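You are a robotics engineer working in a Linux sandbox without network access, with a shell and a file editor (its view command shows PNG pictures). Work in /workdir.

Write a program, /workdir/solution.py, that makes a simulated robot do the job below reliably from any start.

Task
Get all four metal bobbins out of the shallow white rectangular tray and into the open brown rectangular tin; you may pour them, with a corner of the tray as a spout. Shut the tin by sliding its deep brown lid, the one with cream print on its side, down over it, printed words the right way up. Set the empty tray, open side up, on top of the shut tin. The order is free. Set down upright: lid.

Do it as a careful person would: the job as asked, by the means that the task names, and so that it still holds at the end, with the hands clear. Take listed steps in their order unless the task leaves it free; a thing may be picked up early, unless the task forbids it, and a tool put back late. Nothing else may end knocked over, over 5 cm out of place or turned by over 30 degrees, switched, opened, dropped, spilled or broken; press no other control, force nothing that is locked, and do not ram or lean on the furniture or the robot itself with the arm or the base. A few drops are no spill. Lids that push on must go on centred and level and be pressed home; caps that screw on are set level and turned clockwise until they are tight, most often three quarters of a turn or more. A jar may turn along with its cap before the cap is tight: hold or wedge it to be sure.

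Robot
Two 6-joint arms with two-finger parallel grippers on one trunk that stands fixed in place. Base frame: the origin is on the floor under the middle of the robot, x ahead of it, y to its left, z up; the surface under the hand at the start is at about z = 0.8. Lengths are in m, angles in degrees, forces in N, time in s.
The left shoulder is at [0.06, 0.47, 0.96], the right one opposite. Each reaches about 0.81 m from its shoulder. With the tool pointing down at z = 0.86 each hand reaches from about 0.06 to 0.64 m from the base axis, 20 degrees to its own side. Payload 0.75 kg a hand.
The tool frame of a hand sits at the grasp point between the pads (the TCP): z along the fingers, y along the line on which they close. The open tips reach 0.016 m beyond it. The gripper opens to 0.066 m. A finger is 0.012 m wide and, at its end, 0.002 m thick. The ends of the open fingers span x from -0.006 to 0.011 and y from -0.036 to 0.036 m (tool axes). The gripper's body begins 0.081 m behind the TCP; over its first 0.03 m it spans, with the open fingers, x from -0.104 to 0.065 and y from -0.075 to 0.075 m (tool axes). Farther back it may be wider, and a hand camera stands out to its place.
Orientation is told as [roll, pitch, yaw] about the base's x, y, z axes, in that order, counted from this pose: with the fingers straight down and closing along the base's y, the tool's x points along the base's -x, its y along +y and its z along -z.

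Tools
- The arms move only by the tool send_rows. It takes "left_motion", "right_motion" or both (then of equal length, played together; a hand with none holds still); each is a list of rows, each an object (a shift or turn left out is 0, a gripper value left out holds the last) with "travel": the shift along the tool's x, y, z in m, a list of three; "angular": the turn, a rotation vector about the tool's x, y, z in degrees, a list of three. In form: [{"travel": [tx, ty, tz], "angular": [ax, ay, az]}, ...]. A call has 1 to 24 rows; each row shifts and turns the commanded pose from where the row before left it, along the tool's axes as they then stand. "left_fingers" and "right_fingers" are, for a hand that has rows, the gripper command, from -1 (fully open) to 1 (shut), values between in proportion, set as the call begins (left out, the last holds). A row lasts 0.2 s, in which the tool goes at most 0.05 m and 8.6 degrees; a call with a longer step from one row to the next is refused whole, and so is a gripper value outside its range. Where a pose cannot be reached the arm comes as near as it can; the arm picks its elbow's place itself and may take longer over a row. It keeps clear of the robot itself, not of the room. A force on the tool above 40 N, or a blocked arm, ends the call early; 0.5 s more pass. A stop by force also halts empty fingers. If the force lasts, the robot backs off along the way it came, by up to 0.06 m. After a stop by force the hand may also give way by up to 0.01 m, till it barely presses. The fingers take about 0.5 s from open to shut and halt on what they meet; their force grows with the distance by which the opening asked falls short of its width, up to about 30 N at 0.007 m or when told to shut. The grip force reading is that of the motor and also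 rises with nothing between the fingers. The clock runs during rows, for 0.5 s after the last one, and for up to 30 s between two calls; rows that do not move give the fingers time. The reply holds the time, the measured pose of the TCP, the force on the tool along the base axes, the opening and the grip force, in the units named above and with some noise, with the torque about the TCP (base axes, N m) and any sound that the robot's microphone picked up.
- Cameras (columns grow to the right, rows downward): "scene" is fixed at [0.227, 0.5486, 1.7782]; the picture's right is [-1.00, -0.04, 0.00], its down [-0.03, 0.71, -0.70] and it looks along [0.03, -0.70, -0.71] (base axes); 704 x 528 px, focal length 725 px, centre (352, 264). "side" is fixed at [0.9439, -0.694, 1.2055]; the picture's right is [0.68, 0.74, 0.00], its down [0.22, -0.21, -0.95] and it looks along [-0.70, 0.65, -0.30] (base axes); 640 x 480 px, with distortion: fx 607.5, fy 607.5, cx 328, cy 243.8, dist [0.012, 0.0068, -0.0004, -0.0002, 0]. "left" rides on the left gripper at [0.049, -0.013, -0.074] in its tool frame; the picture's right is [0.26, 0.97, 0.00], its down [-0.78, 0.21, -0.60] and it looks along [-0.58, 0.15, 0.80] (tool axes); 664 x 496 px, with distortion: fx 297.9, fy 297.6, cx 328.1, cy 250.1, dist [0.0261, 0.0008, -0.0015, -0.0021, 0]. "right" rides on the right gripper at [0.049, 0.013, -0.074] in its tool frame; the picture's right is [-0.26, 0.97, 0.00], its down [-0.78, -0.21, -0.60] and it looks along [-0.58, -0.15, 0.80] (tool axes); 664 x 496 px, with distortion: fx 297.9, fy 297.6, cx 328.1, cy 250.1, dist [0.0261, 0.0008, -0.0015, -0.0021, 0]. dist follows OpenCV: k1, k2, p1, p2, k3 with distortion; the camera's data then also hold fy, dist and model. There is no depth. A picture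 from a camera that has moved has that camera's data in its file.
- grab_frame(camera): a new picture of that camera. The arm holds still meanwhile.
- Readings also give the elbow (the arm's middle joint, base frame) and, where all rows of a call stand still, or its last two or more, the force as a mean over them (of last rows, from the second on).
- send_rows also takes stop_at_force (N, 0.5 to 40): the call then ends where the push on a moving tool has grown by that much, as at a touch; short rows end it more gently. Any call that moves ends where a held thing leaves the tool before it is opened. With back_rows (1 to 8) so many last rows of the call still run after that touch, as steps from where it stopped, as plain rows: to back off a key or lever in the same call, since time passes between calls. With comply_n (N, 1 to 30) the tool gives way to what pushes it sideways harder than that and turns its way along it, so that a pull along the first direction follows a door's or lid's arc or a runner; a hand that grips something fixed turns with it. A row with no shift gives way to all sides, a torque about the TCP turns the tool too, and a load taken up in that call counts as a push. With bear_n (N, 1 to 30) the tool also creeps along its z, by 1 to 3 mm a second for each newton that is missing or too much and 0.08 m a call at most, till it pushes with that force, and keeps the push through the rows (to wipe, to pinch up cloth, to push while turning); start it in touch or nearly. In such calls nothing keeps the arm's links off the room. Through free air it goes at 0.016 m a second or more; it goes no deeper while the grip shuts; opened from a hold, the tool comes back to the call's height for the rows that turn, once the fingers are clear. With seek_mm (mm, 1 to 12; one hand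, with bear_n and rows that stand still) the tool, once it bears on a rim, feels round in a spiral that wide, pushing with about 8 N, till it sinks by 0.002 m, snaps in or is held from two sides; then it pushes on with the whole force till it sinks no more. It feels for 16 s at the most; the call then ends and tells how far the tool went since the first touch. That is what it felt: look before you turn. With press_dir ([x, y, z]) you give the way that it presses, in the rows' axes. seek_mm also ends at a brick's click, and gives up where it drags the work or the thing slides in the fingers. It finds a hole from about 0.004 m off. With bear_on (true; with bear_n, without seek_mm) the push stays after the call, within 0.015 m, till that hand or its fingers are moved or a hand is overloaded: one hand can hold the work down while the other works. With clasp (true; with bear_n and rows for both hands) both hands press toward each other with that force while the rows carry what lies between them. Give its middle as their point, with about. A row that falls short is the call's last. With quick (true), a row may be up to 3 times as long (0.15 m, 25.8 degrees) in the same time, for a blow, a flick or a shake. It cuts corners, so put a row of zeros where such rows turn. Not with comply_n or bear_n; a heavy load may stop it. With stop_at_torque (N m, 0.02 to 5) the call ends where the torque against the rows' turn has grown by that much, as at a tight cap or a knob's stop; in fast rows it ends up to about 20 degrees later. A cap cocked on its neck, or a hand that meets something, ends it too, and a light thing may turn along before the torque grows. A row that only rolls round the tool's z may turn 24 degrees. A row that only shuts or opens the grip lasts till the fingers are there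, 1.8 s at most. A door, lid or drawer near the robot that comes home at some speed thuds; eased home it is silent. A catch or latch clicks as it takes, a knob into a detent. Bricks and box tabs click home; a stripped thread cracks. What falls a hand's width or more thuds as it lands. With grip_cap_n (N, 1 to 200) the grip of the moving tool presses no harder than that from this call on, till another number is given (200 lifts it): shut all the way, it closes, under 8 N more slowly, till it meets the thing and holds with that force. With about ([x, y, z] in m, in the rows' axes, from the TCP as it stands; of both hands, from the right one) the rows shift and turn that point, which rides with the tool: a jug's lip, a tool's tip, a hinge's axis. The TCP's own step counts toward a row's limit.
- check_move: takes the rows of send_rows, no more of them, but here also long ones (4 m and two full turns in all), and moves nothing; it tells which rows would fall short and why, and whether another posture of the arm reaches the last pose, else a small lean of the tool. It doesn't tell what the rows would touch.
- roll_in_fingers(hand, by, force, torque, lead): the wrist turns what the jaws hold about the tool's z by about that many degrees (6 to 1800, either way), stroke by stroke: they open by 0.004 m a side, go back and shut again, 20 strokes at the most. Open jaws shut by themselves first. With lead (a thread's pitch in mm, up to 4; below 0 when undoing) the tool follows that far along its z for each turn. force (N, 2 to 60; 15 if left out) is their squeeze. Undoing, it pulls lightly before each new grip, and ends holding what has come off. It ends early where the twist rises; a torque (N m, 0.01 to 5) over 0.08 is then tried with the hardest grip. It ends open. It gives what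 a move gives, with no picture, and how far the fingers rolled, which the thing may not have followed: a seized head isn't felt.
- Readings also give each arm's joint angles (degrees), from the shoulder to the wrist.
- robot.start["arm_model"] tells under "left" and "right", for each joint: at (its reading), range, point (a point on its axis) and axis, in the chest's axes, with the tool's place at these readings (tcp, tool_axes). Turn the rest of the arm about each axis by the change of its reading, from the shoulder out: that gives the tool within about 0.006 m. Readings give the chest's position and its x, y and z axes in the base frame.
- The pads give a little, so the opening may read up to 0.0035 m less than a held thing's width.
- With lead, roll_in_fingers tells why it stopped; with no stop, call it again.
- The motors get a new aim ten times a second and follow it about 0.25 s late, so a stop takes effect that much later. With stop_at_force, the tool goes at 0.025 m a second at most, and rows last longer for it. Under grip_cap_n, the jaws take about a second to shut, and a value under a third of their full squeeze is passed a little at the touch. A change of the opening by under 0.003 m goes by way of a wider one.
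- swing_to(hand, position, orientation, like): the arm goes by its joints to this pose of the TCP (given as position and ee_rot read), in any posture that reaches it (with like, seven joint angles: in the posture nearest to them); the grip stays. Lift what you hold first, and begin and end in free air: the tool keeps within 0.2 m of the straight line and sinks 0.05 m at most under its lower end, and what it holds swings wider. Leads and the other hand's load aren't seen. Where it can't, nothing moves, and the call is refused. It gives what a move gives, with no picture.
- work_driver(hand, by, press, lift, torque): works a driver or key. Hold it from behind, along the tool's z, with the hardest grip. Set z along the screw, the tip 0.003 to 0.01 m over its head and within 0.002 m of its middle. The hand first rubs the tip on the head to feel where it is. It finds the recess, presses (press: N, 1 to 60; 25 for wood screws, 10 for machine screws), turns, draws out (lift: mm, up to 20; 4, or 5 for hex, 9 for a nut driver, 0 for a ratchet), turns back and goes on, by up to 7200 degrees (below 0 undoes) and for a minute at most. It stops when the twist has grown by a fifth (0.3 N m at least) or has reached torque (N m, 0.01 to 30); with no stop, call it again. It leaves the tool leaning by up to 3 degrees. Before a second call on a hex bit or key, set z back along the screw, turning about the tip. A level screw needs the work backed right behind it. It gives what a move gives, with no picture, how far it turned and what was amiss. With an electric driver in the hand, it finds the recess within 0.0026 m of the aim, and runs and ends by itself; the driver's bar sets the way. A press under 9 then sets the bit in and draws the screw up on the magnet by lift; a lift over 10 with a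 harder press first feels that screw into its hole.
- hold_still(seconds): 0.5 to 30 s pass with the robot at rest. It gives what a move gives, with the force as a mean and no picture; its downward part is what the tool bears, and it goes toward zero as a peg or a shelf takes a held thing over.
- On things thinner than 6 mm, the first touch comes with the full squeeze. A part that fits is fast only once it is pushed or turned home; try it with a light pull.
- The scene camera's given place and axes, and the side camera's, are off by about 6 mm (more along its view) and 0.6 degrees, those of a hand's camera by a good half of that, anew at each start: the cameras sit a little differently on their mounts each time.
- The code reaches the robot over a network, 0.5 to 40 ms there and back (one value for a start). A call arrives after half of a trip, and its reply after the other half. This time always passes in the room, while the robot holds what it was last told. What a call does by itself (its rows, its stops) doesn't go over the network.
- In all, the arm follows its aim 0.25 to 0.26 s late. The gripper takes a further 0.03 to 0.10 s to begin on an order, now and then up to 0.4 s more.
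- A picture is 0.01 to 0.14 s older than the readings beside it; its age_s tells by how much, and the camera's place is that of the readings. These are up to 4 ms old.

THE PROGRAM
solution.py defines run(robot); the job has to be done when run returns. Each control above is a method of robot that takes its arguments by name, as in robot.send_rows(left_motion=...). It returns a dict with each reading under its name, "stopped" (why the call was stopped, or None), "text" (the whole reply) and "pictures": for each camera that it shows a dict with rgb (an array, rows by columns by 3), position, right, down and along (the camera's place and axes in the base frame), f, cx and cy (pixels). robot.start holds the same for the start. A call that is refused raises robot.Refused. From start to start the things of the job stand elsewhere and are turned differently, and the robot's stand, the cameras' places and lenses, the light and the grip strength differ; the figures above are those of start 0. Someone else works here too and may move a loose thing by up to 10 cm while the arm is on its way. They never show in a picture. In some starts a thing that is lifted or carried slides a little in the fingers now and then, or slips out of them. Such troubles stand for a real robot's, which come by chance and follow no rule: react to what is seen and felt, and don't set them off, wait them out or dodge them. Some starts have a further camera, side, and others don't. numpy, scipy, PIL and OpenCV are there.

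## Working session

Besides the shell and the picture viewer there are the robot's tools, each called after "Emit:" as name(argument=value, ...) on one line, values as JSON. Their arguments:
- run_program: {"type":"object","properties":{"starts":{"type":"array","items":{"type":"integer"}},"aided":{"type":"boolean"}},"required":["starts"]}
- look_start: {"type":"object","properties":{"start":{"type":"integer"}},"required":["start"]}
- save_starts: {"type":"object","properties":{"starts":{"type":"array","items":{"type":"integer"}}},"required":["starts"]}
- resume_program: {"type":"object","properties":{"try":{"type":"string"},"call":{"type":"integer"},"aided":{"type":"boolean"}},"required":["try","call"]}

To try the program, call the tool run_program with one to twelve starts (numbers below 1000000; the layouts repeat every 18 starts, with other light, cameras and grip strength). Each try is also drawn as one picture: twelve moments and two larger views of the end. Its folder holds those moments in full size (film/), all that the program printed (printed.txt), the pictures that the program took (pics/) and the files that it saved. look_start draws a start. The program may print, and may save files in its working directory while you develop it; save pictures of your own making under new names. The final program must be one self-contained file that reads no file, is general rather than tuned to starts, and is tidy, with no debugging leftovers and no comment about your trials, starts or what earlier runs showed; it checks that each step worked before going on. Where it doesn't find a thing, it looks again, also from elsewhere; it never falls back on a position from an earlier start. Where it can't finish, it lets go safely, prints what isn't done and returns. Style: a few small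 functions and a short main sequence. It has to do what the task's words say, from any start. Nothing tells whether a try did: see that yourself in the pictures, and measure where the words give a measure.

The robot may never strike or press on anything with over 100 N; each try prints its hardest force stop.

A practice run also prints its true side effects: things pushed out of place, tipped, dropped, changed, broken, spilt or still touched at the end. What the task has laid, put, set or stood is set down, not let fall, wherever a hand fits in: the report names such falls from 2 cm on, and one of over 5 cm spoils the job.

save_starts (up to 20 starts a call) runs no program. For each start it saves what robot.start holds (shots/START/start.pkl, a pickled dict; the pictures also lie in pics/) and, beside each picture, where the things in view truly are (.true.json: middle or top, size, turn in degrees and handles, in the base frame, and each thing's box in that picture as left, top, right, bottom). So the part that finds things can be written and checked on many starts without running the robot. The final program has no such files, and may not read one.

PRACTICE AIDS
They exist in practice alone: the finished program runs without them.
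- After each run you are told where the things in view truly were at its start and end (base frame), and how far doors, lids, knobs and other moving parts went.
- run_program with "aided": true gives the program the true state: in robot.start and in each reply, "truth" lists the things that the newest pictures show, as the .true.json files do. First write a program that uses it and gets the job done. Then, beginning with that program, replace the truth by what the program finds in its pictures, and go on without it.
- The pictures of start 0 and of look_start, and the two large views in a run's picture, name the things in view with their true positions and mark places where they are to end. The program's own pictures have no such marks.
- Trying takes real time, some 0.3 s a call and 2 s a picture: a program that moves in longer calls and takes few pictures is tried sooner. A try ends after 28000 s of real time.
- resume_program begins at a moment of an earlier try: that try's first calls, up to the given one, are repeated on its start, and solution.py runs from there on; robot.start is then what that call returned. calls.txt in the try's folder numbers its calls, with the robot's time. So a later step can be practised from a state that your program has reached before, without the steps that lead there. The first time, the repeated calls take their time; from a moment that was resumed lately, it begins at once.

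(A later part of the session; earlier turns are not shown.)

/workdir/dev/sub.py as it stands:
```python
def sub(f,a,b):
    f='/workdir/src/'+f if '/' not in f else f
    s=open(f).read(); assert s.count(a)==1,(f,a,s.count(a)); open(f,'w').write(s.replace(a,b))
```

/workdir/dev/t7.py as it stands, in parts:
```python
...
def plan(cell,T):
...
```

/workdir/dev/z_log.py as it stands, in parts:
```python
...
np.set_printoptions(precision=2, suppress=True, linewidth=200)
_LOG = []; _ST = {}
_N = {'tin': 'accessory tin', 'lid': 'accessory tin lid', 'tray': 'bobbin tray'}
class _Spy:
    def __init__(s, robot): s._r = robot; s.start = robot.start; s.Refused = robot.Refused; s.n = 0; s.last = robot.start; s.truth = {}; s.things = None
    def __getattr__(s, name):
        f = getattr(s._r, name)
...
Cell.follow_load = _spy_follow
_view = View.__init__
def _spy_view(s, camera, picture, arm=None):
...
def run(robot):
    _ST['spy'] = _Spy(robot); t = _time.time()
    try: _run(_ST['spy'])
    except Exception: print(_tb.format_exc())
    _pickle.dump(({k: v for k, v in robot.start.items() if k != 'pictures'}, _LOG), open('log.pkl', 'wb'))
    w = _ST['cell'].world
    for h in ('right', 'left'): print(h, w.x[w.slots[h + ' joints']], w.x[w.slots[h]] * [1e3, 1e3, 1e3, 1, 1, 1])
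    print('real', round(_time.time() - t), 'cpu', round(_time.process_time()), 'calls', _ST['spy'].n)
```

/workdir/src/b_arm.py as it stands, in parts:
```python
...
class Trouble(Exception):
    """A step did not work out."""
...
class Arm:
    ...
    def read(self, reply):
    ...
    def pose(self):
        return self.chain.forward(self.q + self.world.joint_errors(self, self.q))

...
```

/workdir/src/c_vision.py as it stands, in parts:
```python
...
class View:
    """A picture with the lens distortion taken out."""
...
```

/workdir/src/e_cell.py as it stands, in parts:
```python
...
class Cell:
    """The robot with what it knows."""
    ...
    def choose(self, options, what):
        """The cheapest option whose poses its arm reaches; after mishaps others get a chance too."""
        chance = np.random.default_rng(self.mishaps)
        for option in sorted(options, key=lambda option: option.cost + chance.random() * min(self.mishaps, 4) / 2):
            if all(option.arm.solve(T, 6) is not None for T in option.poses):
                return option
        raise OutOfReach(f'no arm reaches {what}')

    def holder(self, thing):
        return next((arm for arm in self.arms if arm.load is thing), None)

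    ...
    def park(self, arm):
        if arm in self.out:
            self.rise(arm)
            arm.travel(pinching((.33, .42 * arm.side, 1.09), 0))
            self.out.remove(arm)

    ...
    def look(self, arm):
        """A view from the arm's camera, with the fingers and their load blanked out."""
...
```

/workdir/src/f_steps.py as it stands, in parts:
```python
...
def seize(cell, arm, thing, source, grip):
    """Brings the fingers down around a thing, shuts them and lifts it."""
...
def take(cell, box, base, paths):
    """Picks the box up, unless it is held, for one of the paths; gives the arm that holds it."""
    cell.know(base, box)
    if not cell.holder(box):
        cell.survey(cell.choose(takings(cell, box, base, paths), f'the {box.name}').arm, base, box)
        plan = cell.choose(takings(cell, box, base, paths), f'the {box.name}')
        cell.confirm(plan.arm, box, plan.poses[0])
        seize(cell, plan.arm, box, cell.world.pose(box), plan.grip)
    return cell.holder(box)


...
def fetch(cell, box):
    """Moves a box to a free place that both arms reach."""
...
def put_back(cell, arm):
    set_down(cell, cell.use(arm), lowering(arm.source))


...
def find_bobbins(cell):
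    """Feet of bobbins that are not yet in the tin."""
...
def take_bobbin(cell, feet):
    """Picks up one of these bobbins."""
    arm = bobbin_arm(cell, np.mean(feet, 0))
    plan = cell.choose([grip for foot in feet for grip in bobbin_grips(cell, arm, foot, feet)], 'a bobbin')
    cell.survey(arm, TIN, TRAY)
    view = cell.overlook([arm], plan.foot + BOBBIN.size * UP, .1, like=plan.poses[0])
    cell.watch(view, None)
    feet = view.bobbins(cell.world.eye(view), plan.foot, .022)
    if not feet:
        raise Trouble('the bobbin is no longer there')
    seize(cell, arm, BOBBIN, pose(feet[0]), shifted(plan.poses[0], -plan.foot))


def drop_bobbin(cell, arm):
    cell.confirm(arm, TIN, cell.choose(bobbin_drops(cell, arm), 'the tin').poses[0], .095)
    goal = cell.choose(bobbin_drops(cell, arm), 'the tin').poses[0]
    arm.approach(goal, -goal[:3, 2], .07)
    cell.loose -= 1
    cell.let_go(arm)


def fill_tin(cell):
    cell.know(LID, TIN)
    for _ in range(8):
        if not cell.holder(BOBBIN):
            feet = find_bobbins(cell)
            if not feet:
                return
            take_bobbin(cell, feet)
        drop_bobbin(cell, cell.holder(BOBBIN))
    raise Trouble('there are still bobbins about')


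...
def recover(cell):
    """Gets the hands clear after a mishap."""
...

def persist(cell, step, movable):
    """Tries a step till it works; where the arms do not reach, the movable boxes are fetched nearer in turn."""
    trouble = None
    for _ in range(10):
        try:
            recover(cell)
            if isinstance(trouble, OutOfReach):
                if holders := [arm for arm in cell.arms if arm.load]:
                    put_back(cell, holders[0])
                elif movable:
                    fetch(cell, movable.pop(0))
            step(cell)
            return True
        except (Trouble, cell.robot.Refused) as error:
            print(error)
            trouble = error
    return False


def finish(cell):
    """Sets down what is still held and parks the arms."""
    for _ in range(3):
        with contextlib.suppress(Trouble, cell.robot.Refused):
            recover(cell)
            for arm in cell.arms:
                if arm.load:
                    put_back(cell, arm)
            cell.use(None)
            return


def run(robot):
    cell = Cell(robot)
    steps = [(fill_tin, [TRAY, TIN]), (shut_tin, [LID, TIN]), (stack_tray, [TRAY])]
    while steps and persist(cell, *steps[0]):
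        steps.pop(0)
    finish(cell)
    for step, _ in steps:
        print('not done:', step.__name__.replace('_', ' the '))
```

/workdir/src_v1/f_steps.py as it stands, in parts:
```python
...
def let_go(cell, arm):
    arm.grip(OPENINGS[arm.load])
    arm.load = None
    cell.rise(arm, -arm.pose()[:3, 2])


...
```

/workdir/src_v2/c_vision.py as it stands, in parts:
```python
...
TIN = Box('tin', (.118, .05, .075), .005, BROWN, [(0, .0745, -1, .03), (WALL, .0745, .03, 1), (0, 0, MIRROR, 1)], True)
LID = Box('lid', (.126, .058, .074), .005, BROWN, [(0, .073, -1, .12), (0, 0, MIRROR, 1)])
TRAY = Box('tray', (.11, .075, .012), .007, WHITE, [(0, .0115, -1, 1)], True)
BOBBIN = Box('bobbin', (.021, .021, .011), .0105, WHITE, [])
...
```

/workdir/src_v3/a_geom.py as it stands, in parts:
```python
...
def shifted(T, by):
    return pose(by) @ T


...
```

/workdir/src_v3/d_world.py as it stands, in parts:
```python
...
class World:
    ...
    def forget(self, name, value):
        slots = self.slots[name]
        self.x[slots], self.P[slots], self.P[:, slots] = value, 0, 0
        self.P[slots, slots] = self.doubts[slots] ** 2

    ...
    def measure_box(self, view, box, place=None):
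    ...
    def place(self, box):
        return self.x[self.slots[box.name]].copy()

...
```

```bash
cd /workdir; cat > /tmp/ed2.py <<'EOF'
exec(open('/workdir/dev/sub.py').read())
sub('f_steps.py','''    seize(cell, arm, BOBBIN, pose(feet[0]), shifted(plan.poses[0], -plan.foot))
''','''    cell.world.forget(TRAY.name, cell.world.place(TRAY))
    seize(cell, arm, BOBBIN, pose(feet[0]), shifted(plan.poses[0], -plan.foot))
''')
sub('f_steps.py','''    cell.loose -= 1
    cell.let_go(arm)
''','''    cell.loose, cell.mishaps = cell.loose - 1, 0
    cell.let_go(arm)
''')
sub('f_steps.py','''    for _ in range(8):
        if not cell.holder(BOBBIN):
            feet = find_bobbins(cell)
            if not feet:
                return
            take_bobbin(cell, feet)
        drop_bobbin(cell, cell.holder(BOBBIN))
    raise Trouble('there are still bobbins about')
''','''    while cell.loose > -4:
        if not cell.holder(BOBBIN):
            feet = find_bobbins(cell)
            if not feet:
                return
            take_bobbin(cell, feet)
        drop_bobbin(cell, cell.holder(BOBBIN))
    raise Trouble('the bobbins do not stay in the tin')
''')
s=open('/workdir/src/f_steps.py').read()
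i,j=s.index('def persist('),s.index('def run(')
s=s[:i]+'''def persist(cell, step, movable):
    """Tries a step till it works.

    A load that has been no use is taken anew; where the arms do not reach, the movable boxes are fetched nearer.
    """
    cell.mishaps, too_far = 0, False
    while cell.mishaps < 12:
        try:
            recover(cell)
            holders = [arm for arm in cell.arms if arm.load]
            if holders and (too_far or cell.mishaps % 4 == 3):
                put_back(cell, holders[0])
            elif too_far and movable:
                fetch(cell, movable.pop(0))
            step(cell)
            return True
        except (Trouble, cell.robot.Refused) as error:
            print(error)
            cell.mishaps, too_far = cell.mishaps + 1, isinstance(error, OutOfReach)
    return False


def finish(cell):
    """Sets down what is still held and parks the arms."""
    regardless = contextlib.suppress(Trouble, cell.robot.Refused)
    with regardless:
        recover(cell)
    for arm in cell.arms:
        with regardless:
            if arm.load:
                put_back(cell, arm)
        with regardless:
            if arm.load:
                cell.let_go(arm)
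    for arm in cell.arms * 2:
        with regardless:
            cell.park(arm)


'''+s[j:]
open('/workdir/src/f_steps.py','w').write(s)
# dev log -> file
s=open('/workdir/dev/z_log.py').read()
s=s.replace("_LOG = []; _ST = {}","""_LOG = []; _ST = {}
_OUT = []; _print = print
def print(*a):
    line = ' '.join(map(str, a)); _OUT.append(line)
    if not line.startswith(('  ', 'right [', 'left [')): _print(line[:1500])""")
s=s.replace("    print('real',","    open('debug.txt', 'w').write('\\n'.join(_OUT) + '\\n')\n    print('real',")
s=s.replace("_view = View.__init__","""_let_go = Cell.let_go
def _spy_let_go(s, arm):
    base = {BOBBIN: TIN, TRAY: LID}.get(arm.load)
    if base in s.world.levels:
        v = s.look(arm); f = s.world.measure_box(v, base); _LOG[-1]['release'] = True
        print(f"   release {_ST['spy'].n} {arm.load.name} share {f.share:.2f} strain {f.strain:.1f} hits {len(f.points)}")
    _let_go(s, arm)
Cell.let_go = _spy_let_go
_view = View.__init__""")
open('/workdir/dev/z_log.py','w').write(s)
EOF
python3 /tmp/ed2.py; sed -i 's/(?<![\w.])choose(/cell.choose(/' dev/t7.py; python3 - <<'EOF'
import re
s=open('/workdir/dev/t7.py').read();s=re.sub(r'(?<![\w.])choose\(','cell.choose(',s);open('/workdir/dev/t7.py','w').write(s)
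EOF
sh dev/build.sh; OMP_NUM_THREADS=1 python3 dev/t7.py
```

```text
1278 solution.py
0 right drop -2.8 lean 0 z 0.841 [(0.5, 0), (0.7, 0), (0.5, 0), (0.5, 0)] | lid right 0.4 lean 0 | tray right 0.2 lean 0 [ 0.   -0.04] 2.5s
1 left drop -0.9 lean 10 z 0.849 [(0.5, 0), (0.6, 0), (0.5, 0), (0.5, 0)] | lid right 0.6 lean 0 | tray left 1.4 lean 0 [ 0.   -0.04] 2.6s
2 left drop -2.7 lean 0 z 0.841 [(0.4, 0), (0.5, 0), (0.4, 0), (0.4, 0)] | lid right 1.8 lean 10 | tray left 0.2 lean 0 [ 0.   -0.04] 2.3s
3 left drop -1.2 lean 10 z 0.841 [(0.5, 0), (0.5, 0), (0.4, 0), (0.4, 0)] | lid right 3.5 lean 30 | tray left 1.4 lean 0 [ 0.   -0.04] 2.3s
4 left drop 1.6 lean 20 z 0.857 [(0.5, 0), (0.5, 0), (0.5, 0), (0.5, 0)] | lid right 1.6 lean 0 | tray right 2.9 lean 20 [ 0.   -0.04] 4.0s
5 left drop -2.1 lean 0 z 0.841 [(0.5, 0), (0.5, 0), (0.4, 0), (0.5, 0)] | lid right 1.7 lean 0 | tray left 1.4 lean 0 [0.05 0.  ] 2.9s
6 right drop -2.6 lean 0 z 0.841 [(1.4, 0), (1.1, 0), (3.0, 20), (3.9, 20)] | lid right 0.0 lean 0 | tray right 0.9 lean 0 [ 0.   -0.04] 2.6s
7 left drop -0.7 lean 10 z 0.849 [(0.6, 0), (0.6, 0), (0.5, 0), (0.6, 0)] | lid right 2.5 lean 10 | tray right 2.4 lean 20 [ 0.   -0.04] 2.6s
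8 left drop -2.0 lean 0 z 0.841 [(2.4, 20), (1.5, 10), (0.5, 0), (0.5, 0)] | lid right 3.2 lean 20 | tray left 0.9 lean 0 [-0.05  0.  ] 2.7s
9 left drop 1.1 lean 20 z 0.857 [(0.5, 0), (0.5, 0), (0.5, 0), (0.5, 0)] | lid right 2.3 lean 10 | tray left 2.8 lean 20 [0.05 0.  ] 3.2s
10 right drop -3.1 lean 0 z 0.841 [(1.1, 0), (0.5, 0), (2.2, 10), (1.7, 10)] | lid right 0.8 lean 0 | tray right 0.9 lean 0 [0.05 0.  ] 3.4s
11 right drop -2.7 lean 0 z 0.841 [(0.5, 0), (0.5, 0), (1.8, 10), (1.1, 0)] | lid right 0.4 lean 0 | tray right 0.1 lean 0 [ 0.   -0.04] 2.8s
12 right drop -3.1 lean 0 z 0.841 [(1.2, 0), (0.9, 0), (2.8, 20), (2.5, 10)] | lid right 0.9 lean 0 | tray right 0.8 lean 0 [0.05 0.  ] 2.6s
13 right drop -3.0 lean 0 z 0.841 [(1.0, 0), (0.5, 0), (2.1, 10), (1.4, 0)] | lid right 0.3 lean 0 | tray right 0.5 lean 0 [ 0.   -0.04] 2.5s
14 left drop -3.1 lean 0 z 0.841 [(0.6, 0), (0.6, 0), (0.5, 0), (0.6, 0)] | lid right 0.1 lean 0 | tray left 0.7 lean 0 [-0.05  0.  ] 2.6s
15 right drop -3.1 lean 0 z 0.841 [(0.8, 0), (0.6, 0), (2.1, 10), (1.4, 0)] | lid right 0.8 lean 0 | tray right 0.7 lean 0 [0.05 0.  ] 3.2s
16 left drop -1.0 lean 10 z 0.841 [(0.6, 0), (0.5, 0), (0.5, 0), (0.5, 0)] | lid right 1.2 lean 0 | tray left 2.7 lean 0 [0.   0.04] 2.9s
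17 right drop -2.9 lean 0 z 0.841 [(1.5, 0), (1.1, 0), (3.0, 20), (4.3, 20)] | lid right 0.3 lean 0 | tray right 1.1 lean 0 [ 0.   -0.04] 3.0s
```

Emit:
run_program(starts=[114,125,126,139,140,129,130,134,135,133,127,132], aided=true)

```text
start 114: the program ran to its end; ended at 337 s after 237 calls; force stops 0; side effects: none; picture: runs/014_start114/film.png
truly, at the start (base frame, m): full bobbin middle [0.285, 0.085, 0.809], turned -90.0 degrees; accessory tin middle [0.412, -0.218, 0.837], turned 43.0 degrees; empty bobbin middle [0.285, 0.035, 0.809], turned -90.0 degrees; empty bobbin middle [0.319, 0.035, 0.809], turned -90.0 degrees; full bobbin middle [0.319, 0.085, 0.809], turned -90.0 degrees; accessory tin lid middle [0.343, -0.411, 0.837], turned 17.0 degrees; bobbin tray middle [0.302, 0.06, 0.806], turned -90.0 degrees; leather tab middle [0.482, 0.065, 0.801], turned -83.0 degrees; leather strap middle [0.497, 0.125, 0.801], turned -95.0 degrees; leather strap middle [0.502, 0.185, 0.801], turned -86.0 degrees; heavy thread spool middle [0.592, 0.025, 0.822], turned -90.0 degrees; leather panel middle [0.57, -0.4, 0.801], turned -87.0 degrees
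truly, at the end (base frame, m): full bobbin middle [0.422, -0.215, 0.82], turned -152.0 degrees; accessory tin middle [0.414, -0.226, 0.837], turned 43.0 degrees; empty bobbin middle [0.405, -0.236, 0.809], turned -109.0 degrees; empty bobbin middle [0.423, -0.216, 0.809], turned -153.0 degrees; full bobbin middle [0.401, -0.232, 0.82], turned -155.0 degrees; accessory tin lid middle [0.414, -0.226, 0.842], turned 43.0 degrees; bobbin tray middle [0.414, -0.226, 0.885], turned -137.0 degrees; leather panel middle [0.57, -0.4, 0.801], turned -87.0 degrees; leather wax tin middle [0.56, -0.55, 0.811], turned -90.0 degrees; leather strap middle [0.502, 0.185, 0.801], turned -86.0 degrees
the tray has slipped out
real 650 cpu 53 calls 237

start 125: the program ran to its end; ended at 323 s after 221 calls; force stops 0; side effects: none; picture: runs/014_start125/film.png
truly, at the start (base frame, m): full bobbin middle [0.29, 0.085, 0.809], turned -90.0 degrees; accessory tin middle [0.307, -0.12, 0.837], turned -90.0 degrees; empty bobbin middle [0.29, 0.035, 0.809], turned -90.0 degrees; empty bobbin middle [0.324, 0.035, 0.809], turned -90.0 degrees; full bobbin middle [0.324, 0.085, 0.809], turned -90.0 degrees; accessory tin lid middle [0.401, -0.204, 0.837], turned -96.0 degrees; bobbin tray middle [0.307, 0.06, 0.806], turned -90.0 degrees; leather tab middle [0.487, 0.065, 0.801], turned -83.0 degrees; leather strap middle [0.502, 0.125, 0.801], turned -95.0 degrees; leather strap middle [0.507, 0.185, 0.801], turned -86.0 degrees; heavy thread spool middle [0.597, 0.025, 0.822], turned -90.0 degrees
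truly, at the end (base frame, m): full bobbin middle [0.325, -0.139, 0.815], turned -92.0 degrees; accessory tin middle [0.316, -0.126, 0.837], turned -91.0 degrees; empty bobbin middle [0.309, -0.163, 0.809], turned -73.0 degrees; empty bobbin middle [0.327, -0.172, 0.809], turned -18.0 degrees; full bobbin middle [0.311, -0.112, 0.809], turned -106.0 degrees; accessory tin lid middle [0.317, -0.125, 0.842], turned -91.0 degrees; bobbin tray middle [0.319, -0.125, 0.885], turned -91.0 degrees; leather panel middle [0.62, -0.4, 0.801], turned -87.0 degrees; leather wax tin middle [0.61, -0.55, 0.811], turned -90.0 degrees; leather strap middle [0.507, 0.185, 0.801], turned -86.0 degrees
real 597 cpu 52 calls 221

start 126: the program ran to its end; ended at 305 s after 219 calls; force stops 0; side effects: none; picture: runs/014_start126/film.png
truly, at the start (base frame, m): full bobbin middle [0.363, -0.077, 0.809], turned -90.0 degrees; accessory tin middle [0.324, -0.233, 0.837], turned -105.0 degrees; empty bobbin middle [0.363, -0.127, 0.809], turned -90.0 degrees; empty bobbin middle [0.397, -0.127, 0.809], turned -90.0 degrees; full bobbin middle [0.397, -0.077, 0.809], turned -90.0 degrees; accessory tin lid middle [0.358, -0.46, 0.837], turned -109.0 degrees; bobbin tray middle [0.38, -0.102, 0.806], turned -90.0 degrees; leather tab middle [0.56, -0.097, 0.801], turned -83.0 degrees; leather strap middle [0.575, -0.037, 0.801], turned -95.0 degrees; leather strap middle [0.58, 0.023, 0.801], turned -86.0 degrees; leather panel middle [0.57, -0.4, 0.801], turned -87.0 degrees; leather wax tin middle [0.56, -0.55, 0.811], turned -90.0 degrees
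truly, at the end (base frame, m): full bobbin middle [0.325, -0.255, 0.82], turned -87.0 degrees; accessory tin middle [0.33, -0.241, 0.837], turned -105.0 degrees; empty bobbin middle [0.336, -0.228, 0.82], turned -135.0 degrees; empty bobbin middle [0.335, -0.227, 0.809], turned -105.0 degrees; full bobbin middle [0.327, -0.255, 0.809], turned -120.0 degrees; accessory tin lid middle [0.33, -0.241, 0.842], turned -105.0 degrees; bobbin tray middle [0.332, -0.243, 0.885], turned -105.0 degrees; leather panel middle [0.57, -0.4, 0.801], turned -87.0 degrees; leather wax tin middle [0.56, -0.55, 0.811], turned -90.0 degrees
real 597 cpu 50 calls 219

start 139: the program ran to its end; ended at 335 s after 237 calls; force stops 0; side effects: none; picture: runs/014_start139/film.png
truly, at the start (base frame, m): full bobbin middle [0.413, -0.024, 0.809], turned -90.0 degrees; accessory tin middle [0.466, -0.186, 0.837], turned 84.0 degrees; empty bobbin middle [0.413, -0.074, 0.809], turned -90.0 degrees; empty bobbin middle [0.447, -0.074, 0.809], turned -90.0 degrees; full bobbin middle [0.447, -0.024, 0.809], turned -90.0 degrees; accessory tin lid middle [0.353, -0.366, 0.837], turned -1.0 degrees; bobbin tray middle [0.43, -0.049, 0.806], turned -90.0 degrees; leather panel middle [0.62, -0.4, 0.801], turned -87.0 degrees; leather tab middle [0.61, -0.044, 0.801], turned -83.0 degrees; leather strap middle [0.625, 0.016, 0.801], turned -95.0 degrees; leather strap middle [0.63, 0.076, 0.801], turned -86.0 degrees; leather wax tin middle [0.61, -0.55, 0.811], turned -90.0 degrees
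truly, at the end (base frame, m): full bobbin middle [0.472, -0.179, 0.809], turned -111.0 degrees; accessory tin middle [0.471, -0.192, 0.837], turned 84.0 degrees; empty bobbin middle [0.468, -0.207, 0.809], turned -97.0 degrees; empty bobbin middle [0.471, -0.207, 0.82], turned -112.0 degrees; full bobbin middle [0.471, -0.179, 0.82], turned -126.0 degrees; accessory tin lid middle [0.471, -0.191, 0.842], turned 84.0 degrees; bobbin tray middle [0.467, -0.196, 0.885], turned -95.0 degrees; leather panel middle [0.62, -0.4, 0.801], turned -87.0 degrees; leather wax tin middle [0.61, -0.55, 0.811], turned -90.0 degrees
the fingers missed the tray
the tray has been moved
real 620 cpu 52 calls 237

start 140: the program ran to its end; ended at 354 s after 245 calls; force stops 0; side effects: none; picture: runs/014_start140/film.png
truly, at the start (base frame, m): full bobbin middle [0.242, 0.185, 0.809], turned -90.0 degrees; accessory tin middle [0.274, 0.004, 0.837], turned 40.0 degrees; empty bobbin middle [0.242, 0.135, 0.809], turned -90.0 degrees; empty bobbin middle [0.276, 0.135, 0.809], turned -90.0 degrees; full bobbin middle [0.276, 0.185, 0.809], turned -90.0 degrees; accessory tin lid middle [0.316, -0.203, 0.837], turned 20.0 degrees; bobbin tray middle [0.259, 0.16, 0.806], turned -90.0 degrees; leather tab middle [0.439, 0.165, 0.801], turned -83.0 degrees; leather strap middle [0.454, 0.225, 0.801], turned -95.0 degrees; leather strap middle [0.459, 0.285, 0.801], turned -86.0 degrees; heavy thread spool middle [0.549, 0.125, 0.822], turned -90.0 degrees
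truly, at the end (base frame, m): accessory tin middle [0.273, 0.015, 0.837], turned 41.0 degrees; accessory tin lid middle [0.274, 0.015, 0.842], turned 41.0 degrees; bobbin tray middle [0.274, 0.015, 0.885], turned -139.0 degrees; leather strap middle [0.459, 0.285, 0.801], turned -86.0 degrees; leather wax tin middle [0.56, -0.45, 0.811], turned -90.0 degrees; leather strap middle [0.454, 0.225, 0.801], turned -95.0 degrees; sponge middle [0.57, -0.58, 0.816]; leather panel middle [0.57, -0.3, 0.801], turned -87.0 degrees; leather tab middle [0.439, 0.165, 0.801], turned -83.0 degrees
the fingers missed the bobbin
real 655 cpu 58 calls 245

start 129: the program ran to its end; ended at 867 s after 528 calls; force stops 0; side effects: wax sponge tipped; wax sponge was pushed out of place; bobbin tray was dropped, not set down; picture: runs/014_start129/film.png
truly, at the start (base frame, m): full bobbin middle [0.363, 0.26, 0.809], turned -90.0 degrees; accessory tin middle [0.441, 0.055, 0.837], turned 59.0 degrees; empty bobbin middle [0.363, 0.21, 0.809], turned -90.0 degrees; empty bobbin middle [0.397, 0.21, 0.809], turned -90.0 degrees; full bobbin middle [0.397, 0.26, 0.809], turned -90.0 degrees; accessory tin lid middle [0.382, -0.185, 0.837], turned -98.0 degrees; bobbin tray middle [0.38, 0.235, 0.806], turned -90.0 degrees; leather tab middle [0.56, 0.24, 0.801], turned -83.0 degrees; leather strap middle [0.575, 0.3, 0.801], turned -95.0 degrees; leather strap middle [0.58, 0.36, 0.801], turned -86.0 degrees
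truly, at the end (base frame, m): accessory tin middle [0.438, 0.063, 0.837], turned 59.0 degrees; accessory tin lid middle [0.438, 0.063, 0.842], turned -120.0 degrees; bobbin tray middle [0.442, 0.124, 0.885], turned -103.0 degrees; leather wax tin middle [0.56, -0.45, 0.811], turned -90.0 degrees; leather panel middle [0.57, -0.3, 0.801], turned -87.0 degrees; leather strap middle [0.58, 0.36, 0.801], turned -86.0 degrees; leather strap middle [0.575, 0.3, 0.801], turned -95.0 degrees; leather tab middle [0.56, 0.24, 0.801], turned -83.0 degrees
the fingers missed the bobbin
stopped in row 13 (left hand): the held thing left the tool; the commanded pose is now the measured one
the tray has been moved
the right hand met something
the tray has been moved
the fingers missed the tray
the tray has been moved
the fingers missed the tray
the tray is not to be found
the tray has been moved
the fingers missed the tray
the tray is not to be found
the tray is not to be found
not done: stack the tray
real 1456 cpu 188 calls 528

start 130: the program ran to its end; ended at 348 s after 229 calls; force stops 0; side effects: none; picture: runs/014_start130/film.png
truly, at the start (base frame, m): full bobbin middle [0.363, 0.117, 0.809], turned -90.0 degrees; accessory tin middle [0.432, -0.048, 0.837], turned -150.0 degrees; empty bobbin middle [0.363, 0.067, 0.809], turned -90.0 degrees; empty bobbin middle [0.397, 0.067, 0.809], turned -90.0 degrees; full bobbin middle [0.397, 0.117, 0.809], turned -90.0 degrees; accessory tin lid middle [0.414, -0.22, 0.837], turned 129.0 degrees; bobbin tray middle [0.38, 0.092, 0.806], turned -90.0 degrees; leather tab middle [0.56, 0.097, 0.801], turned -83.0 degrees; leather strap middle [0.575, 0.157, 0.801], turned -95.0 degrees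; leather strap middle [0.58, 0.217, 0.801], turned -86.0 degrees; leather panel middle [0.57, -0.25, 0.801], turned -87.0 degrees; heavy thread spool middle [0.67, 0.057, 0.822], turned -90.0 degrees
truly, at the end (base frame, m): accessory tin middle [0.435, -0.04, 0.837], turned -150.0 degrees; accessory tin lid middle [0.435, -0.039, 0.842], turned -150.0 degrees; bobbin tray middle [0.435, -0.041, 0.885], turned -149.0 degrees; leather wax tin middle [0.56, -0.4, 0.811], turned -90.0 degrees; sponge middle [0.57, -0.53, 0.816]; leather panel middle [0.57, -0.25, 0.801], turned -87.0 degrees; leather strap middle [0.58, 0.217, 0.801], turned -86.0 degrees
real 651 cpu 54 calls 229

start 134: the program ran to its end; ended at 345 s after 230 calls; force stops 0; side effects: none; picture: runs/014_start134/film.png
truly, at the start (base frame, m): full bobbin middle [0.363, 0.186, 0.809], turned -90.0 degrees; accessory tin middle [0.399, 0.031, 0.837], turned 89.0 degrees; empty bobbin middle [0.363, 0.136, 0.809], turned -90.0 degrees; empty bobbin middle [0.397, 0.136, 0.809], turned -90.0 degrees; full bobbin middle [0.397, 0.186, 0.809], turned -90.0 degrees; accessory tin lid middle [0.404, -0.162, 0.837], turned 115.0 degrees; bobbin tray middle [0.38, 0.161, 0.806], turned -90.0 degrees; leather tab middle [0.56, 0.166, 0.801], turned -83.0 degrees; leather strap middle [0.575, 0.226, 0.801], turned -95.0 degrees; leather strap middle [0.58, 0.286, 0.801], turned -86.0 degrees
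truly, at the end (base frame, m): accessory tin lid middle [0.407, 0.037, 0.842], turned 89.0 degrees; bobbin tray middle [0.407, 0.041, 0.885], turned -91.0 degrees; leather wax tin middle [0.56, -0.5, 0.811], turned -90.0 degrees; leather panel middle [0.57, -0.35, 0.801], turned -87.0 degrees; leather strap middle [0.58, 0.286, 0.801], turned -86.0 degrees; sponge middle [0.57, -0.63, 0.816]; leather strap middle [0.575, 0.226, 0.801], turned -95.0 degrees
real 667 cpu 55 calls 230

start 135: the program ran to its end; ended at 336 s after 228 calls; force stops 0; side effects: none; picture: runs/014_start135/film.png
truly, at the start (base frame, m): full bobbin middle [0.363, 0.206, 0.809], turned -90.0 degrees; accessory tin middle [0.433, -0.012, 0.837], turned -171.0 degrees; empty bobbin middle [0.363, 0.156, 0.809], turned -90.0 degrees; empty bobbin middle [0.397, 0.156, 0.809], turned -90.0 degrees; full bobbin middle [0.397, 0.206, 0.809], turned -90.0 degrees; accessory tin lid middle [0.398, -0.2, 0.837], turned -147.0 degrees; bobbin tray middle [0.38, 0.181, 0.806], turned -90.0 degrees; leather tab middle [0.56, 0.186, 0.801], turned -83.0 degrees; leather strap middle [0.575, 0.246, 0.801], turned -95.0 degrees; leather strap middle [0.58, 0.306, 0.801], turned -86.0 degrees; heavy thread spool middle [0.67, 0.146, 0.822], turned -90.0 degrees
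truly, at the end (base frame, m): accessory tin middle [0.437, -0.003, 0.837], turned -171.0 degrees; accessory tin lid middle [0.436, -0.003, 0.842], turned -171.0 degrees; bobbin tray middle [0.437, -0.005, 0.885], turned -172.0 degrees; leather panel middle [0.57, -0.4, 0.801], turned -87.0 degrees; leather wax tin middle [0.56, -0.55, 0.811], turned -90.0 degrees; leather strap middle [0.58, 0.306, 0.801], turned -86.0 degrees; leather strap middle [0.575, 0.246, 0.801], turned -95.0 degrees; leather tab middle [0.56, 0.186, 0.801], turned -83.0 degrees
truly, parts that move: knee lever turns from 0 (shut) to 12 (open) degrees: -0 at the start, -0 to -0 on the way, -0 at the end
real 617 cpu 53 calls 228

start 133: the program ran to its end; ended at 342 s after 231 calls; force stops 0; side effects: none; picture: runs/014_start133/film.png
truly, at the start (base frame, m): full bobbin middle [0.293, 0.135, 0.809], turned -90.0 degrees; accessory tin middle [0.421, 0.003, 0.837], turned -110.0 degrees; empty bobbin middle [0.293, 0.085, 0.809], turned -90.0 degrees; empty bobbin middle [0.327, 0.085, 0.809], turned -90.0 degrees; full bobbin middle [0.327, 0.135, 0.809], turned -90.0 degrees; accessory tin lid middle [0.392, -0.233, 0.837], turned 134.0 degrees; bobbin tray middle [0.31, 0.11, 0.806], turned -90.0 degrees; leather tab middle [0.49, 0.115, 0.801], turned -83.0 degrees; leather strap middle [0.505, 0.175, 0.801], turned -95.0 degrees; leather strap middle [0.51, 0.235, 0.801], turned -86.0 degrees; heavy thread spool middle [0.6, 0.075, 0.822], turned -90.0 degrees; leather panel middle [0.62, -0.35, 0.801], turned -87.0 degrees
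truly, at the end (base frame, m): accessory tin lid middle [0.43, 0.005, 0.842], turned -109.0 degrees; bobbin tray middle [0.431, 0.003, 0.885], turned -108.0 degrees; leather strap middle [0.51, 0.235, 0.801], turned -86.0 degrees; leather wax tin middle [0.61, -0.5, 0.811], turned -90.0 degrees; leather panel middle [0.62, -0.35, 0.801], turned -87.0 degrees; leather strap middle [0.505, 0.175, 0.801], turned -95.0 degrees
real 613 cpu 53 calls 231

start 127: the program ran to its end; ended at 381 s after 246 calls; force stops 0; side effects: none; picture: runs/014_start127/film.png
truly, at the start (base frame, m): full bobbin middle [0.265, 0.185, 0.809], turned -90.0 degrees; accessory tin middle [0.357, -0.013, 0.837], turned 59.0 degrees; empty bobbin middle [0.265, 0.135, 0.809], turned -90.0 degrees; empty bobbin middle [0.299, 0.135, 0.809], turned -90.0 degrees; full bobbin middle [0.299, 0.185, 0.809], turned -90.0 degrees; accessory tin lid middle [0.394, -0.229, 0.837], turned 65.0 degrees; bobbin tray middle [0.282, 0.16, 0.806], turned -90.0 degrees; leather tab middle [0.462, 0.165, 0.801], turned -83.0 degrees; leather strap middle [0.477, 0.225, 0.801], turned -95.0 degrees; leather strap middle [0.482, 0.285, 0.801], turned -86.0 degrees; heavy thread spool middle [0.572, 0.125, 0.822], turned -90.0 degrees; leather panel middle [0.57, -0.3, 0.801], turned -87.0 degrees
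truly, at the end (base frame, m): accessory tin middle [0.368, -0.011, 0.837], turned 58.0 degrees; accessory tin lid middle [0.368, -0.01, 0.842], turned 58.0 degrees; bobbin tray middle [0.368, -0.012, 0.885], turned -122.0 degrees; leather strap middle [0.482, 0.285, 0.801], turned -86.0 degrees; leather wax tin middle [0.56, -0.45, 0.811], turned -90.0 degrees; leather strap middle [0.477, 0.225, 0.801], turned -95.0 degrees; leather panel middle [0.57, -0.3, 0.801], turned -87.0 degrees; sponge middle [0.57, -0.58, 0.816]; leather tab middle [0.462, 0.165, 0.801], turned -83.0 degrees
the fingers missed the bobbin
real 661 cpu 58 calls 246

start 132: the program ran to its end; ended at 308 s after 218 calls; force stops 0; side effects: none; picture: runs/014_start132/film.png
truly, at the start (base frame, m): full bobbin middle [0.285, 0.085, 0.809], turned -90.0 degrees; accessory tin middle [0.412, -0.218, 0.837], turned 43.0 degrees; empty bobbin middle [0.285, 0.035, 0.809], turned -90.0 degrees; empty bobbin middle [0.319, 0.035, 0.809], turned -90.0 degrees; full bobbin middle [0.319, 0.085, 0.809], turned -90.0 degrees; accessory tin lid middle [0.343, -0.411, 0.837], turned 17.0 degrees; bobbin tray middle [0.302, 0.06, 0.806], turned -90.0 degrees; leather tab middle [0.482, 0.065, 0.801], turned -83.0 degrees; leather strap middle [0.497, 0.125, 0.801], turned -95.0 degrees; leather panel middle [0.57, -0.4, 0.801], turned -87.0 degrees; leather strap middle [0.502, 0.185, 0.801], turned -86.0 degrees; heavy thread spool middle [0.592, 0.025, 0.822], turned -90.0 degrees; leather wax tin middle [0.56, -0.55, 0.811], turned -90.0 degrees; nail brush middle [0.72, -0.38, 0.817], turned -85.0 degrees
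truly, at the end (base frame, m): full bobbin middle [0.379, -0.254, 0.815], turned 63.0 degrees; accessory tin middle [0.414, -0.226, 0.837], turned 43.0 degrees; empty bobbin middle [0.422, -0.234, 0.815], turned -167.0 degrees; empty bobbin middle [0.425, -0.217, 0.809], turned -151.0 degrees; full bobbin middle [0.423, -0.215, 0.82], turned -160.0 degrees; accessory tin lid middle [0.414, -0.226, 0.842], turned 43.0 degrees; bobbin tray middle [0.411, -0.23, 0.885], turned -136.0 degrees; leather panel middle [0.57, -0.4, 0.801], turned -87.0 degrees; leather wax tin middle [0.56, -0.55, 0.811], turned -90.0 degrees; leather strap middle [0.502, 0.185, 0.801], turned -86.0 degrees
real 581 cpu 49 calls 218
```

```bash
cd /workdir; grep -n "left the tool" runs/014_start129/debug.txt | cut -c1-300; n=$(grep -n "left the tool" runs/014_start129/debug.txt | head -1 | cut -d: -f1); tail -n +$((n-14)) runs/014_start129/debug.txt | cut -c1-170 | grep -v "      g" | head -90; grep -h release runs/014*/debug.txt | awk '{print $3,$5,$7,$9}' | tr '\n' ';'
```

```text
192:   !! stopped 229 stopped in row 13 (left hand): the held thing left the tool; the commanded pose is now the measured one :: time: 333.8 | left_position: [0.4584, 0.0761, 0.9997] | left_ee_rot: [14.2, -6.1, -117.7] | left_ft_force: [19.5, -18.8, 5.1] | left_ft_torque: [0.19, 0.3, -0.09] | left_w
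193:stopped in row 13 (left hand): the held thing left the tool; the commanded pose is now the measured one
   spot 214 left lid True share 0.99 at 0.441 0.063 59.2 moved 0.1 true err [2.4 0.4] 0.2
   spot 214 left tray True share 0.96 at 0.380 0.239 -90.0 moved 0.0 true err [2.7 0.6] 0.0
   spot 216 left tray True share 0.99 at 0.380 0.239 -90.0 moved 0.3 true err [2.9 0.7] -0.0
   spot 216 left lid True share 1.00 at 0.442 0.063 59.2 moved 0.0 true err [2.9 0.2] 0.2
   grip 224 left 0 -> 0.002 force 32.5
   !! stopped 229 stopped in row 13 (left hand): the held thing left the tool; the commanded pose is now the measured one :: time: 333.8 | left_position: [0.4584, 0.0761,
stopped in row 13 (left hand): the held thing left the tool; the commanded pose is now the measured one
   grip 230 left 0.012 -> 0.012 force 0.0
   spot 233 left tray False share 0.00 at 0.497 0.053 -117.8 moved 0.0 true err [ 54.6 -71.4] -14.8
   spot 235 left tray False share 0.00 at 0.497 0.053 -117.8 moved 0.0 true err [ 54.6 -71.4] -14.8
   spot 237 left tray False share 0.00 at 0.497 0.053 -117.8 moved 0.0 true err [ 54.6 -71.4] -14.8
   spot 242 left tray False share 0.00 at 0.497 0.053 -117.8 moved 0.0 true err [ 54.6 -71.4] -14.8
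   spot 244 left tray False share 0.00 at 0.497 0.053 -117.8 moved 0.0 true err [ 54.6 -71.4] -14.8
   spot 246 left tray False share 0.00 at 0.497 0.053 -117.8 moved 0.0 true err [ 54.6 -71.4] -14.8
   spot 248 left tray False share 0.00 at 0.497 0.053 -117.8 moved 0.0 true err [ 54.6 -71.4] -14.8
   spot 250 left tray False share 0.00 at 0.497 0.053 -117.8 moved 0.0 true err [ 54.6 -71.4] -14.8
   spot 252 left tray False share 0.00 at 0.497 0.053 -117.8 moved 0.0 true err [ 54.6 -71.4] -14.8
   spot 254 left tray False share 0.00 at 0.497 0.053 -117.8 moved 0.0 true err [ 54.6 -71.4] -14.8
   spot 256 left tray False share 0.00 at 0.497 0.053 -117.8 moved 0.0 true err [ 54.6 -71.4] -14.8
   spot 258 left tray False share 0.00 at 0.497 0.053 -117.8 moved 0.0 true err [ 54.6 -71.4] -14.8
   spot 261 right tray False share 0.00 at 0.497 0.053 -117.8 moved 0.0 true err [ 54.6 -71.4] -14.8
   spot 263 right tray False share 0.00 at 0.497 0.053 -117.8 moved 0.0 true err [ 54.6 -71.4] -14.8
   spot 265 right tray True share 0.98 at 0.578 -0.595 -180.3 moved 652.6 true err [ 136.2 -718.9] -77.3
   spot 267 right tray False share 0.17 at 0.578 -0.595 -180.3 moved 0.0 true err [ 136.2 -718.9] -77.3
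   spot 269 right tray False share 0.09 at 0.578 -0.595 -180.3 moved 0.0 true err [ 136.2 -718.9] -77.3
   spot 271 right tray True share 1.00 at 0.596 -0.581 -180.2 moved 23.1 true err [ 154.5 -704.8] -77.2
the tray has been moved
   spot 275 right tray True share 1.00 at 0.596 -0.582 -180.2 moved 1.3 true err [ 153.9 -705.9] -77.2
the right hand met something
   spot 288 right tray True share 0.86 at 0.616 -0.586 -187.8 moved 20.9 true err [ 174.3 -710.4] -84.8
the tray has been moved
   spot 292 right tray True share 0.81 at 0.615 -0.587 -187.8 moved 1.6 true err [ 173.1 -711.5] -84.8
   grip 301 right 0 -> 0.0 force 25.5
the fingers missed the tray
   grip 302 right 0.012 -> 0.0118 force 0.0
   spot 308 right tray True share 0.94 at 0.617 -0.607 -193.0 moved 19.3 true err [ 174.5 -730.7] -90.0
the tray has been moved
   spot 312 right tray True share 0.80 at 0.623 -0.601 -193.3 moved 8.6 true err [ 180.8 -724.9] 89.7
   grip 321 right 0 -> 0.0001 force 23.7
the fingers missed the tray
   grip 322 right 0.0121 -> 0.0114 force 0.1
   spot 328 right tray False share 0.05 at 0.623 -0.601 -193.3 moved 0.0 true err [ 180.8 -724.9] 89.7
   spot 330 right tray False share 0.00 at 0.623 -0.601 -193.3 moved 0.0 true err [ 180.8 -724.9] 89.7
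   spot 332 right tray False share 0.06 at 0.623 -0.601 -193.3 moved 0.0 true err [ 180.8 -724.9] 89.7
   spot 334 right tray False share 0.06 at 0.623 -0.601 -193.3 moved 0.0 true err [ 180.8 -724.9] 89.7
   spot 339 left tray False share 0.00 at 0.623 -0.601 -193.3 moved 0.0 true err [ 180.8 -724.9] 89.7
   spot 341 left tray False share 0.00 at 0.623 -0.601 -193.3 moved 0.0 true err [ 180.8 -724.9] 89.7
   spot 343 left tray False share 0.00 at 0.623 -0.601 -193.3 moved 0.0 true err [ 180.8 -724.9] 89.7
   spot 345 left tray False share 0.00 at 0.623 -0.601 -193.3 moved 0.0 true err [ 180.8 -724.9] 89.7
   spot 347 left tray False share 0.00 at 0.623 -0.601 -193.3 moved 0.0 true err [ 180.8 -724.9] 89.7
   spot 349 left tray False share 0.00 at 0.623 -0.601 -193.3 moved 0.0 true err [ 180.8 -724.9] 89.7
   spot 351 left tray False share 0.00 at 0.623 -0.601 -193.3 moved 0.0 true err [ 180.8 -724.9] 89.7
   spot 353 left tray False share 0.00 at 0.623 -0.601 -193.3 moved 0.0 true err [ 180.8 -724.9] 89.7
   spot 355 left tray False share 0.00 at 0.623 -0.601 -193.3 moved 0.0 true err [ 180.8 -724.9] 89.7
   spot 357 left tray False share 0.00 at 0.623 -0.601 -193.3 moved 0.0 true err [ 180.8 -724.9] 89.7
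   spot 359 left tray False share 0.00 at 0.623 -0.601 -193.3 moved 0.0 true err [ 180.8 -724.9] 89.7
   spot 361 left tray False share 0.00 at 0.623 -0.601 -193.3 moved 0.0 true err [ 180.8 -724.9] 89.7
   spot 363 left tray False share 0.21 at 0.623 -0.601 -193.3 moved 0.0 true err [ 180.8 -724.9] 89.7
   spot 365 left tray False share 0.00 at 0.623 -0.601 -193.3 moved 0.0 true err [ 180.8 -724.9] 89.7
   spot 367 left tray False share 0.61 at 0.623 -0.601 -193.3 moved 0.0 true err [ 180.8 -724.9] 89.7
   spot 369 left tray False share 0.00 at 0.623 -0.601 -193.3 moved 0.0 true err [ 180.8 -724.9] 89.7
   spot 371 left tray False share 0.00 at 0.623 -0.601 -193.3 moved 0.0 true err [ 180.8 -724.9] 89.7
   spot 373 left tray False share 0.00 at 0.623 -0.601 -193.3 moved 0.0 true err [ 180.8 -724.9] 89.7
   spot 375 left tray False share 0.00 at 0.623 -0.601 -193.3 moved 0.0 true err [ 180.8 -724.9] 89.7
   spot 377 left tray False share 0.00 at 0.623 -0.601 -193.3 moved 0.0 true err [ 180.8 -724.9] 89.7
   spot 379 left tray False share 0.00 at 0.623 -0.601 -193.3 moved 0.0 true err [ 180.8 -724.9] 89.7
   spot 382 right tray False share 0.00 at 0.623 -0.601 -193.3 moved 0.0 true err [ 180.8 -724.9] 89.7
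   spot 384 right tray False share 0.00 at 0.623 -0.601 -193.3 moved 0.0 true err [ 180.8 -724.9] 89.7
   spot 386 right tray False share 0.00 at 0.623 -0.601 -193.3 moved 0.0 true err [ 180.8 -724.9] 89.7
the tray is not to be found
   spot 388 right tray True share 0.95 at 0.631 -0.625 -200.7 moved 25.6 true err [ 189.4 -749.1] 82.3
the tray has been moved
   spot 392 right tray True share 0.93 at 0.630 -0.625 -200.8 moved 1.7 true err [ 187.7 -748.9] 82.2
   grip 400 right 0 -> 0.0002 force 26.0
the fingers missed the tray
   grip 401 right 0.0122 -> 0.012 force 0.1
   spot 407 right tray False share 0.00 at 0.630 -0.625 -200.8 moved 0.0 true err [ 187.7 -748.9] 82.2
   spot 409 right tray False share 0.03 at 0.630 -0.625 -200.8 moved 0.0 true err [ 187.7 -748.9] 82.2
   spot 411 right tray False share 0.01 at 0.630 -0.625 -200.8 moved 0.0 true err [ 187.7 -748.9] 82.2
   spot 413 right tray False share 0.02 at 0.630 -0.625 -200.8 moved 0.0 true err [ 187.7 -748.9] 82.2
   spot 418 left tray False share 0.00 at 0.630 -0.625 -200.8 moved 0.0 true err [ 187.7 -748.9] 82.2
   spot 420 left tray False share 0.00 at 0.630 -0.625 -200.8 moved 0.0 true err [ 187.7 -748.9] 82.2
   spot 422 left tray False share 0.00 at 0.630 -0.625 -200.8 moved 0.0 true err [ 187.7 -748.9] 82.2
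   spot 424 left tray False share 0.00 at 0.630 -0.625 -200.8 moved 0.0 true err [ 187.7 -748.9] 82.2
   spot 426 left tray False share 0.00 at 0.630 -0.625 -200.8 moved 0.0 true err [ 187.7 -748.9] 82.2
   spot 428 left tray False share 0.00 at 0.630 -0.625 -200.8 moved 0.0 true err [ 187.7 -748.9] 82.2
   spot 430 left tray False share 0.00 at 0.630 -0.625 -200.8 moved 0.0 true err [ 187.7 -748.9] 82.2
   spot 432 left tray False share 0.00 at 0.630 -0.625 -200.8 moved 0.0 true err [ 187.7 -748.9] 82.2
   spot 434 left tray False share 0.00 at 0.630 -0.625 -200.8 moved 0.0 true err [ 187.7 -748.9] 82.2
   spot 437 right tray False share 0.03 at 0.630 -0.625 -200.8 moved 0.0 true err [ 187.7 -748.9] 82.2
bobbin 0.79 0.6 33;bobbin 0.76 0.5 31;bobbin 0.76 0.6 31;bobbin 0.77 0.8 31;tray 0.00 0.0 0;bobbin 0.76 0.3 30;bobbin 0.67 0.2 27;bobbin 0.76 0.1 30;bobbin 0.67 0.2 27;tray 0.18 0.0 6;bobbin 0.72 0.5 29;bobbin 0.79 0.7 32;bobbin 0.73 0.3 29;bobbin 0.81 0.2 33;tray 0.25 0.0 8;bobbin 1.00 0.4 45;bobbin 0.78 0.4 32;bobbin 0.83 0.6 35;bobbin 0.66 0.5 25;tray 0.28 0.0 9;bobbin 0.77 1.0 32;bobbin 0.68 0.5 26;bobbin 0.74 0.7 30;bobbin 0.69 0.5 27;bobbin 0.80 0.7 33;bobbin 0.95 0.2 61;bobbin 0.89 0.2 51;bobbin 0.96 0.2 65;tray 0.00 0.0 0;bobbin 0.71 1.5 28;bobbin 0.73 0.4 28;bobbin 0.71 0.8 28;bobbin 0.79 0.4 32;tray 0.00 0.0 0;bobbin 0.89 0.6 38;bobbin 0.87 1.3 36;bobbin 0.91 0.7 39;bobbin 0.89 0.5 37;tray 0.00 0.0 0;bobbin 0.69 2.1 27;bobbin 0.62 1.2 24;bobbin 0.78 0.7 32;bobbin 0.67 0.5 26;tray 0.18 0.0 6;bobbin 0.93 1.9 41;bobbin 0.84 0.8 51;bobbin 0.90 1.0 39;bobbin 0.87 0.8 51;tray 0.27 0.0 8;bobbin 0.63 1.4 24;bobbin 0.76 1.1 30;bobbin 0.68 0.9 26;bobbin 0.76 1.1 30;tray 0.00 0.0 0;bobbin 0.57 0.9 19;bobbin 0.36 0.6 11;bobbin 0.56 1.3 19;bobbin 0.34 0.2 10;tray 0.18 0.0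 6;
```

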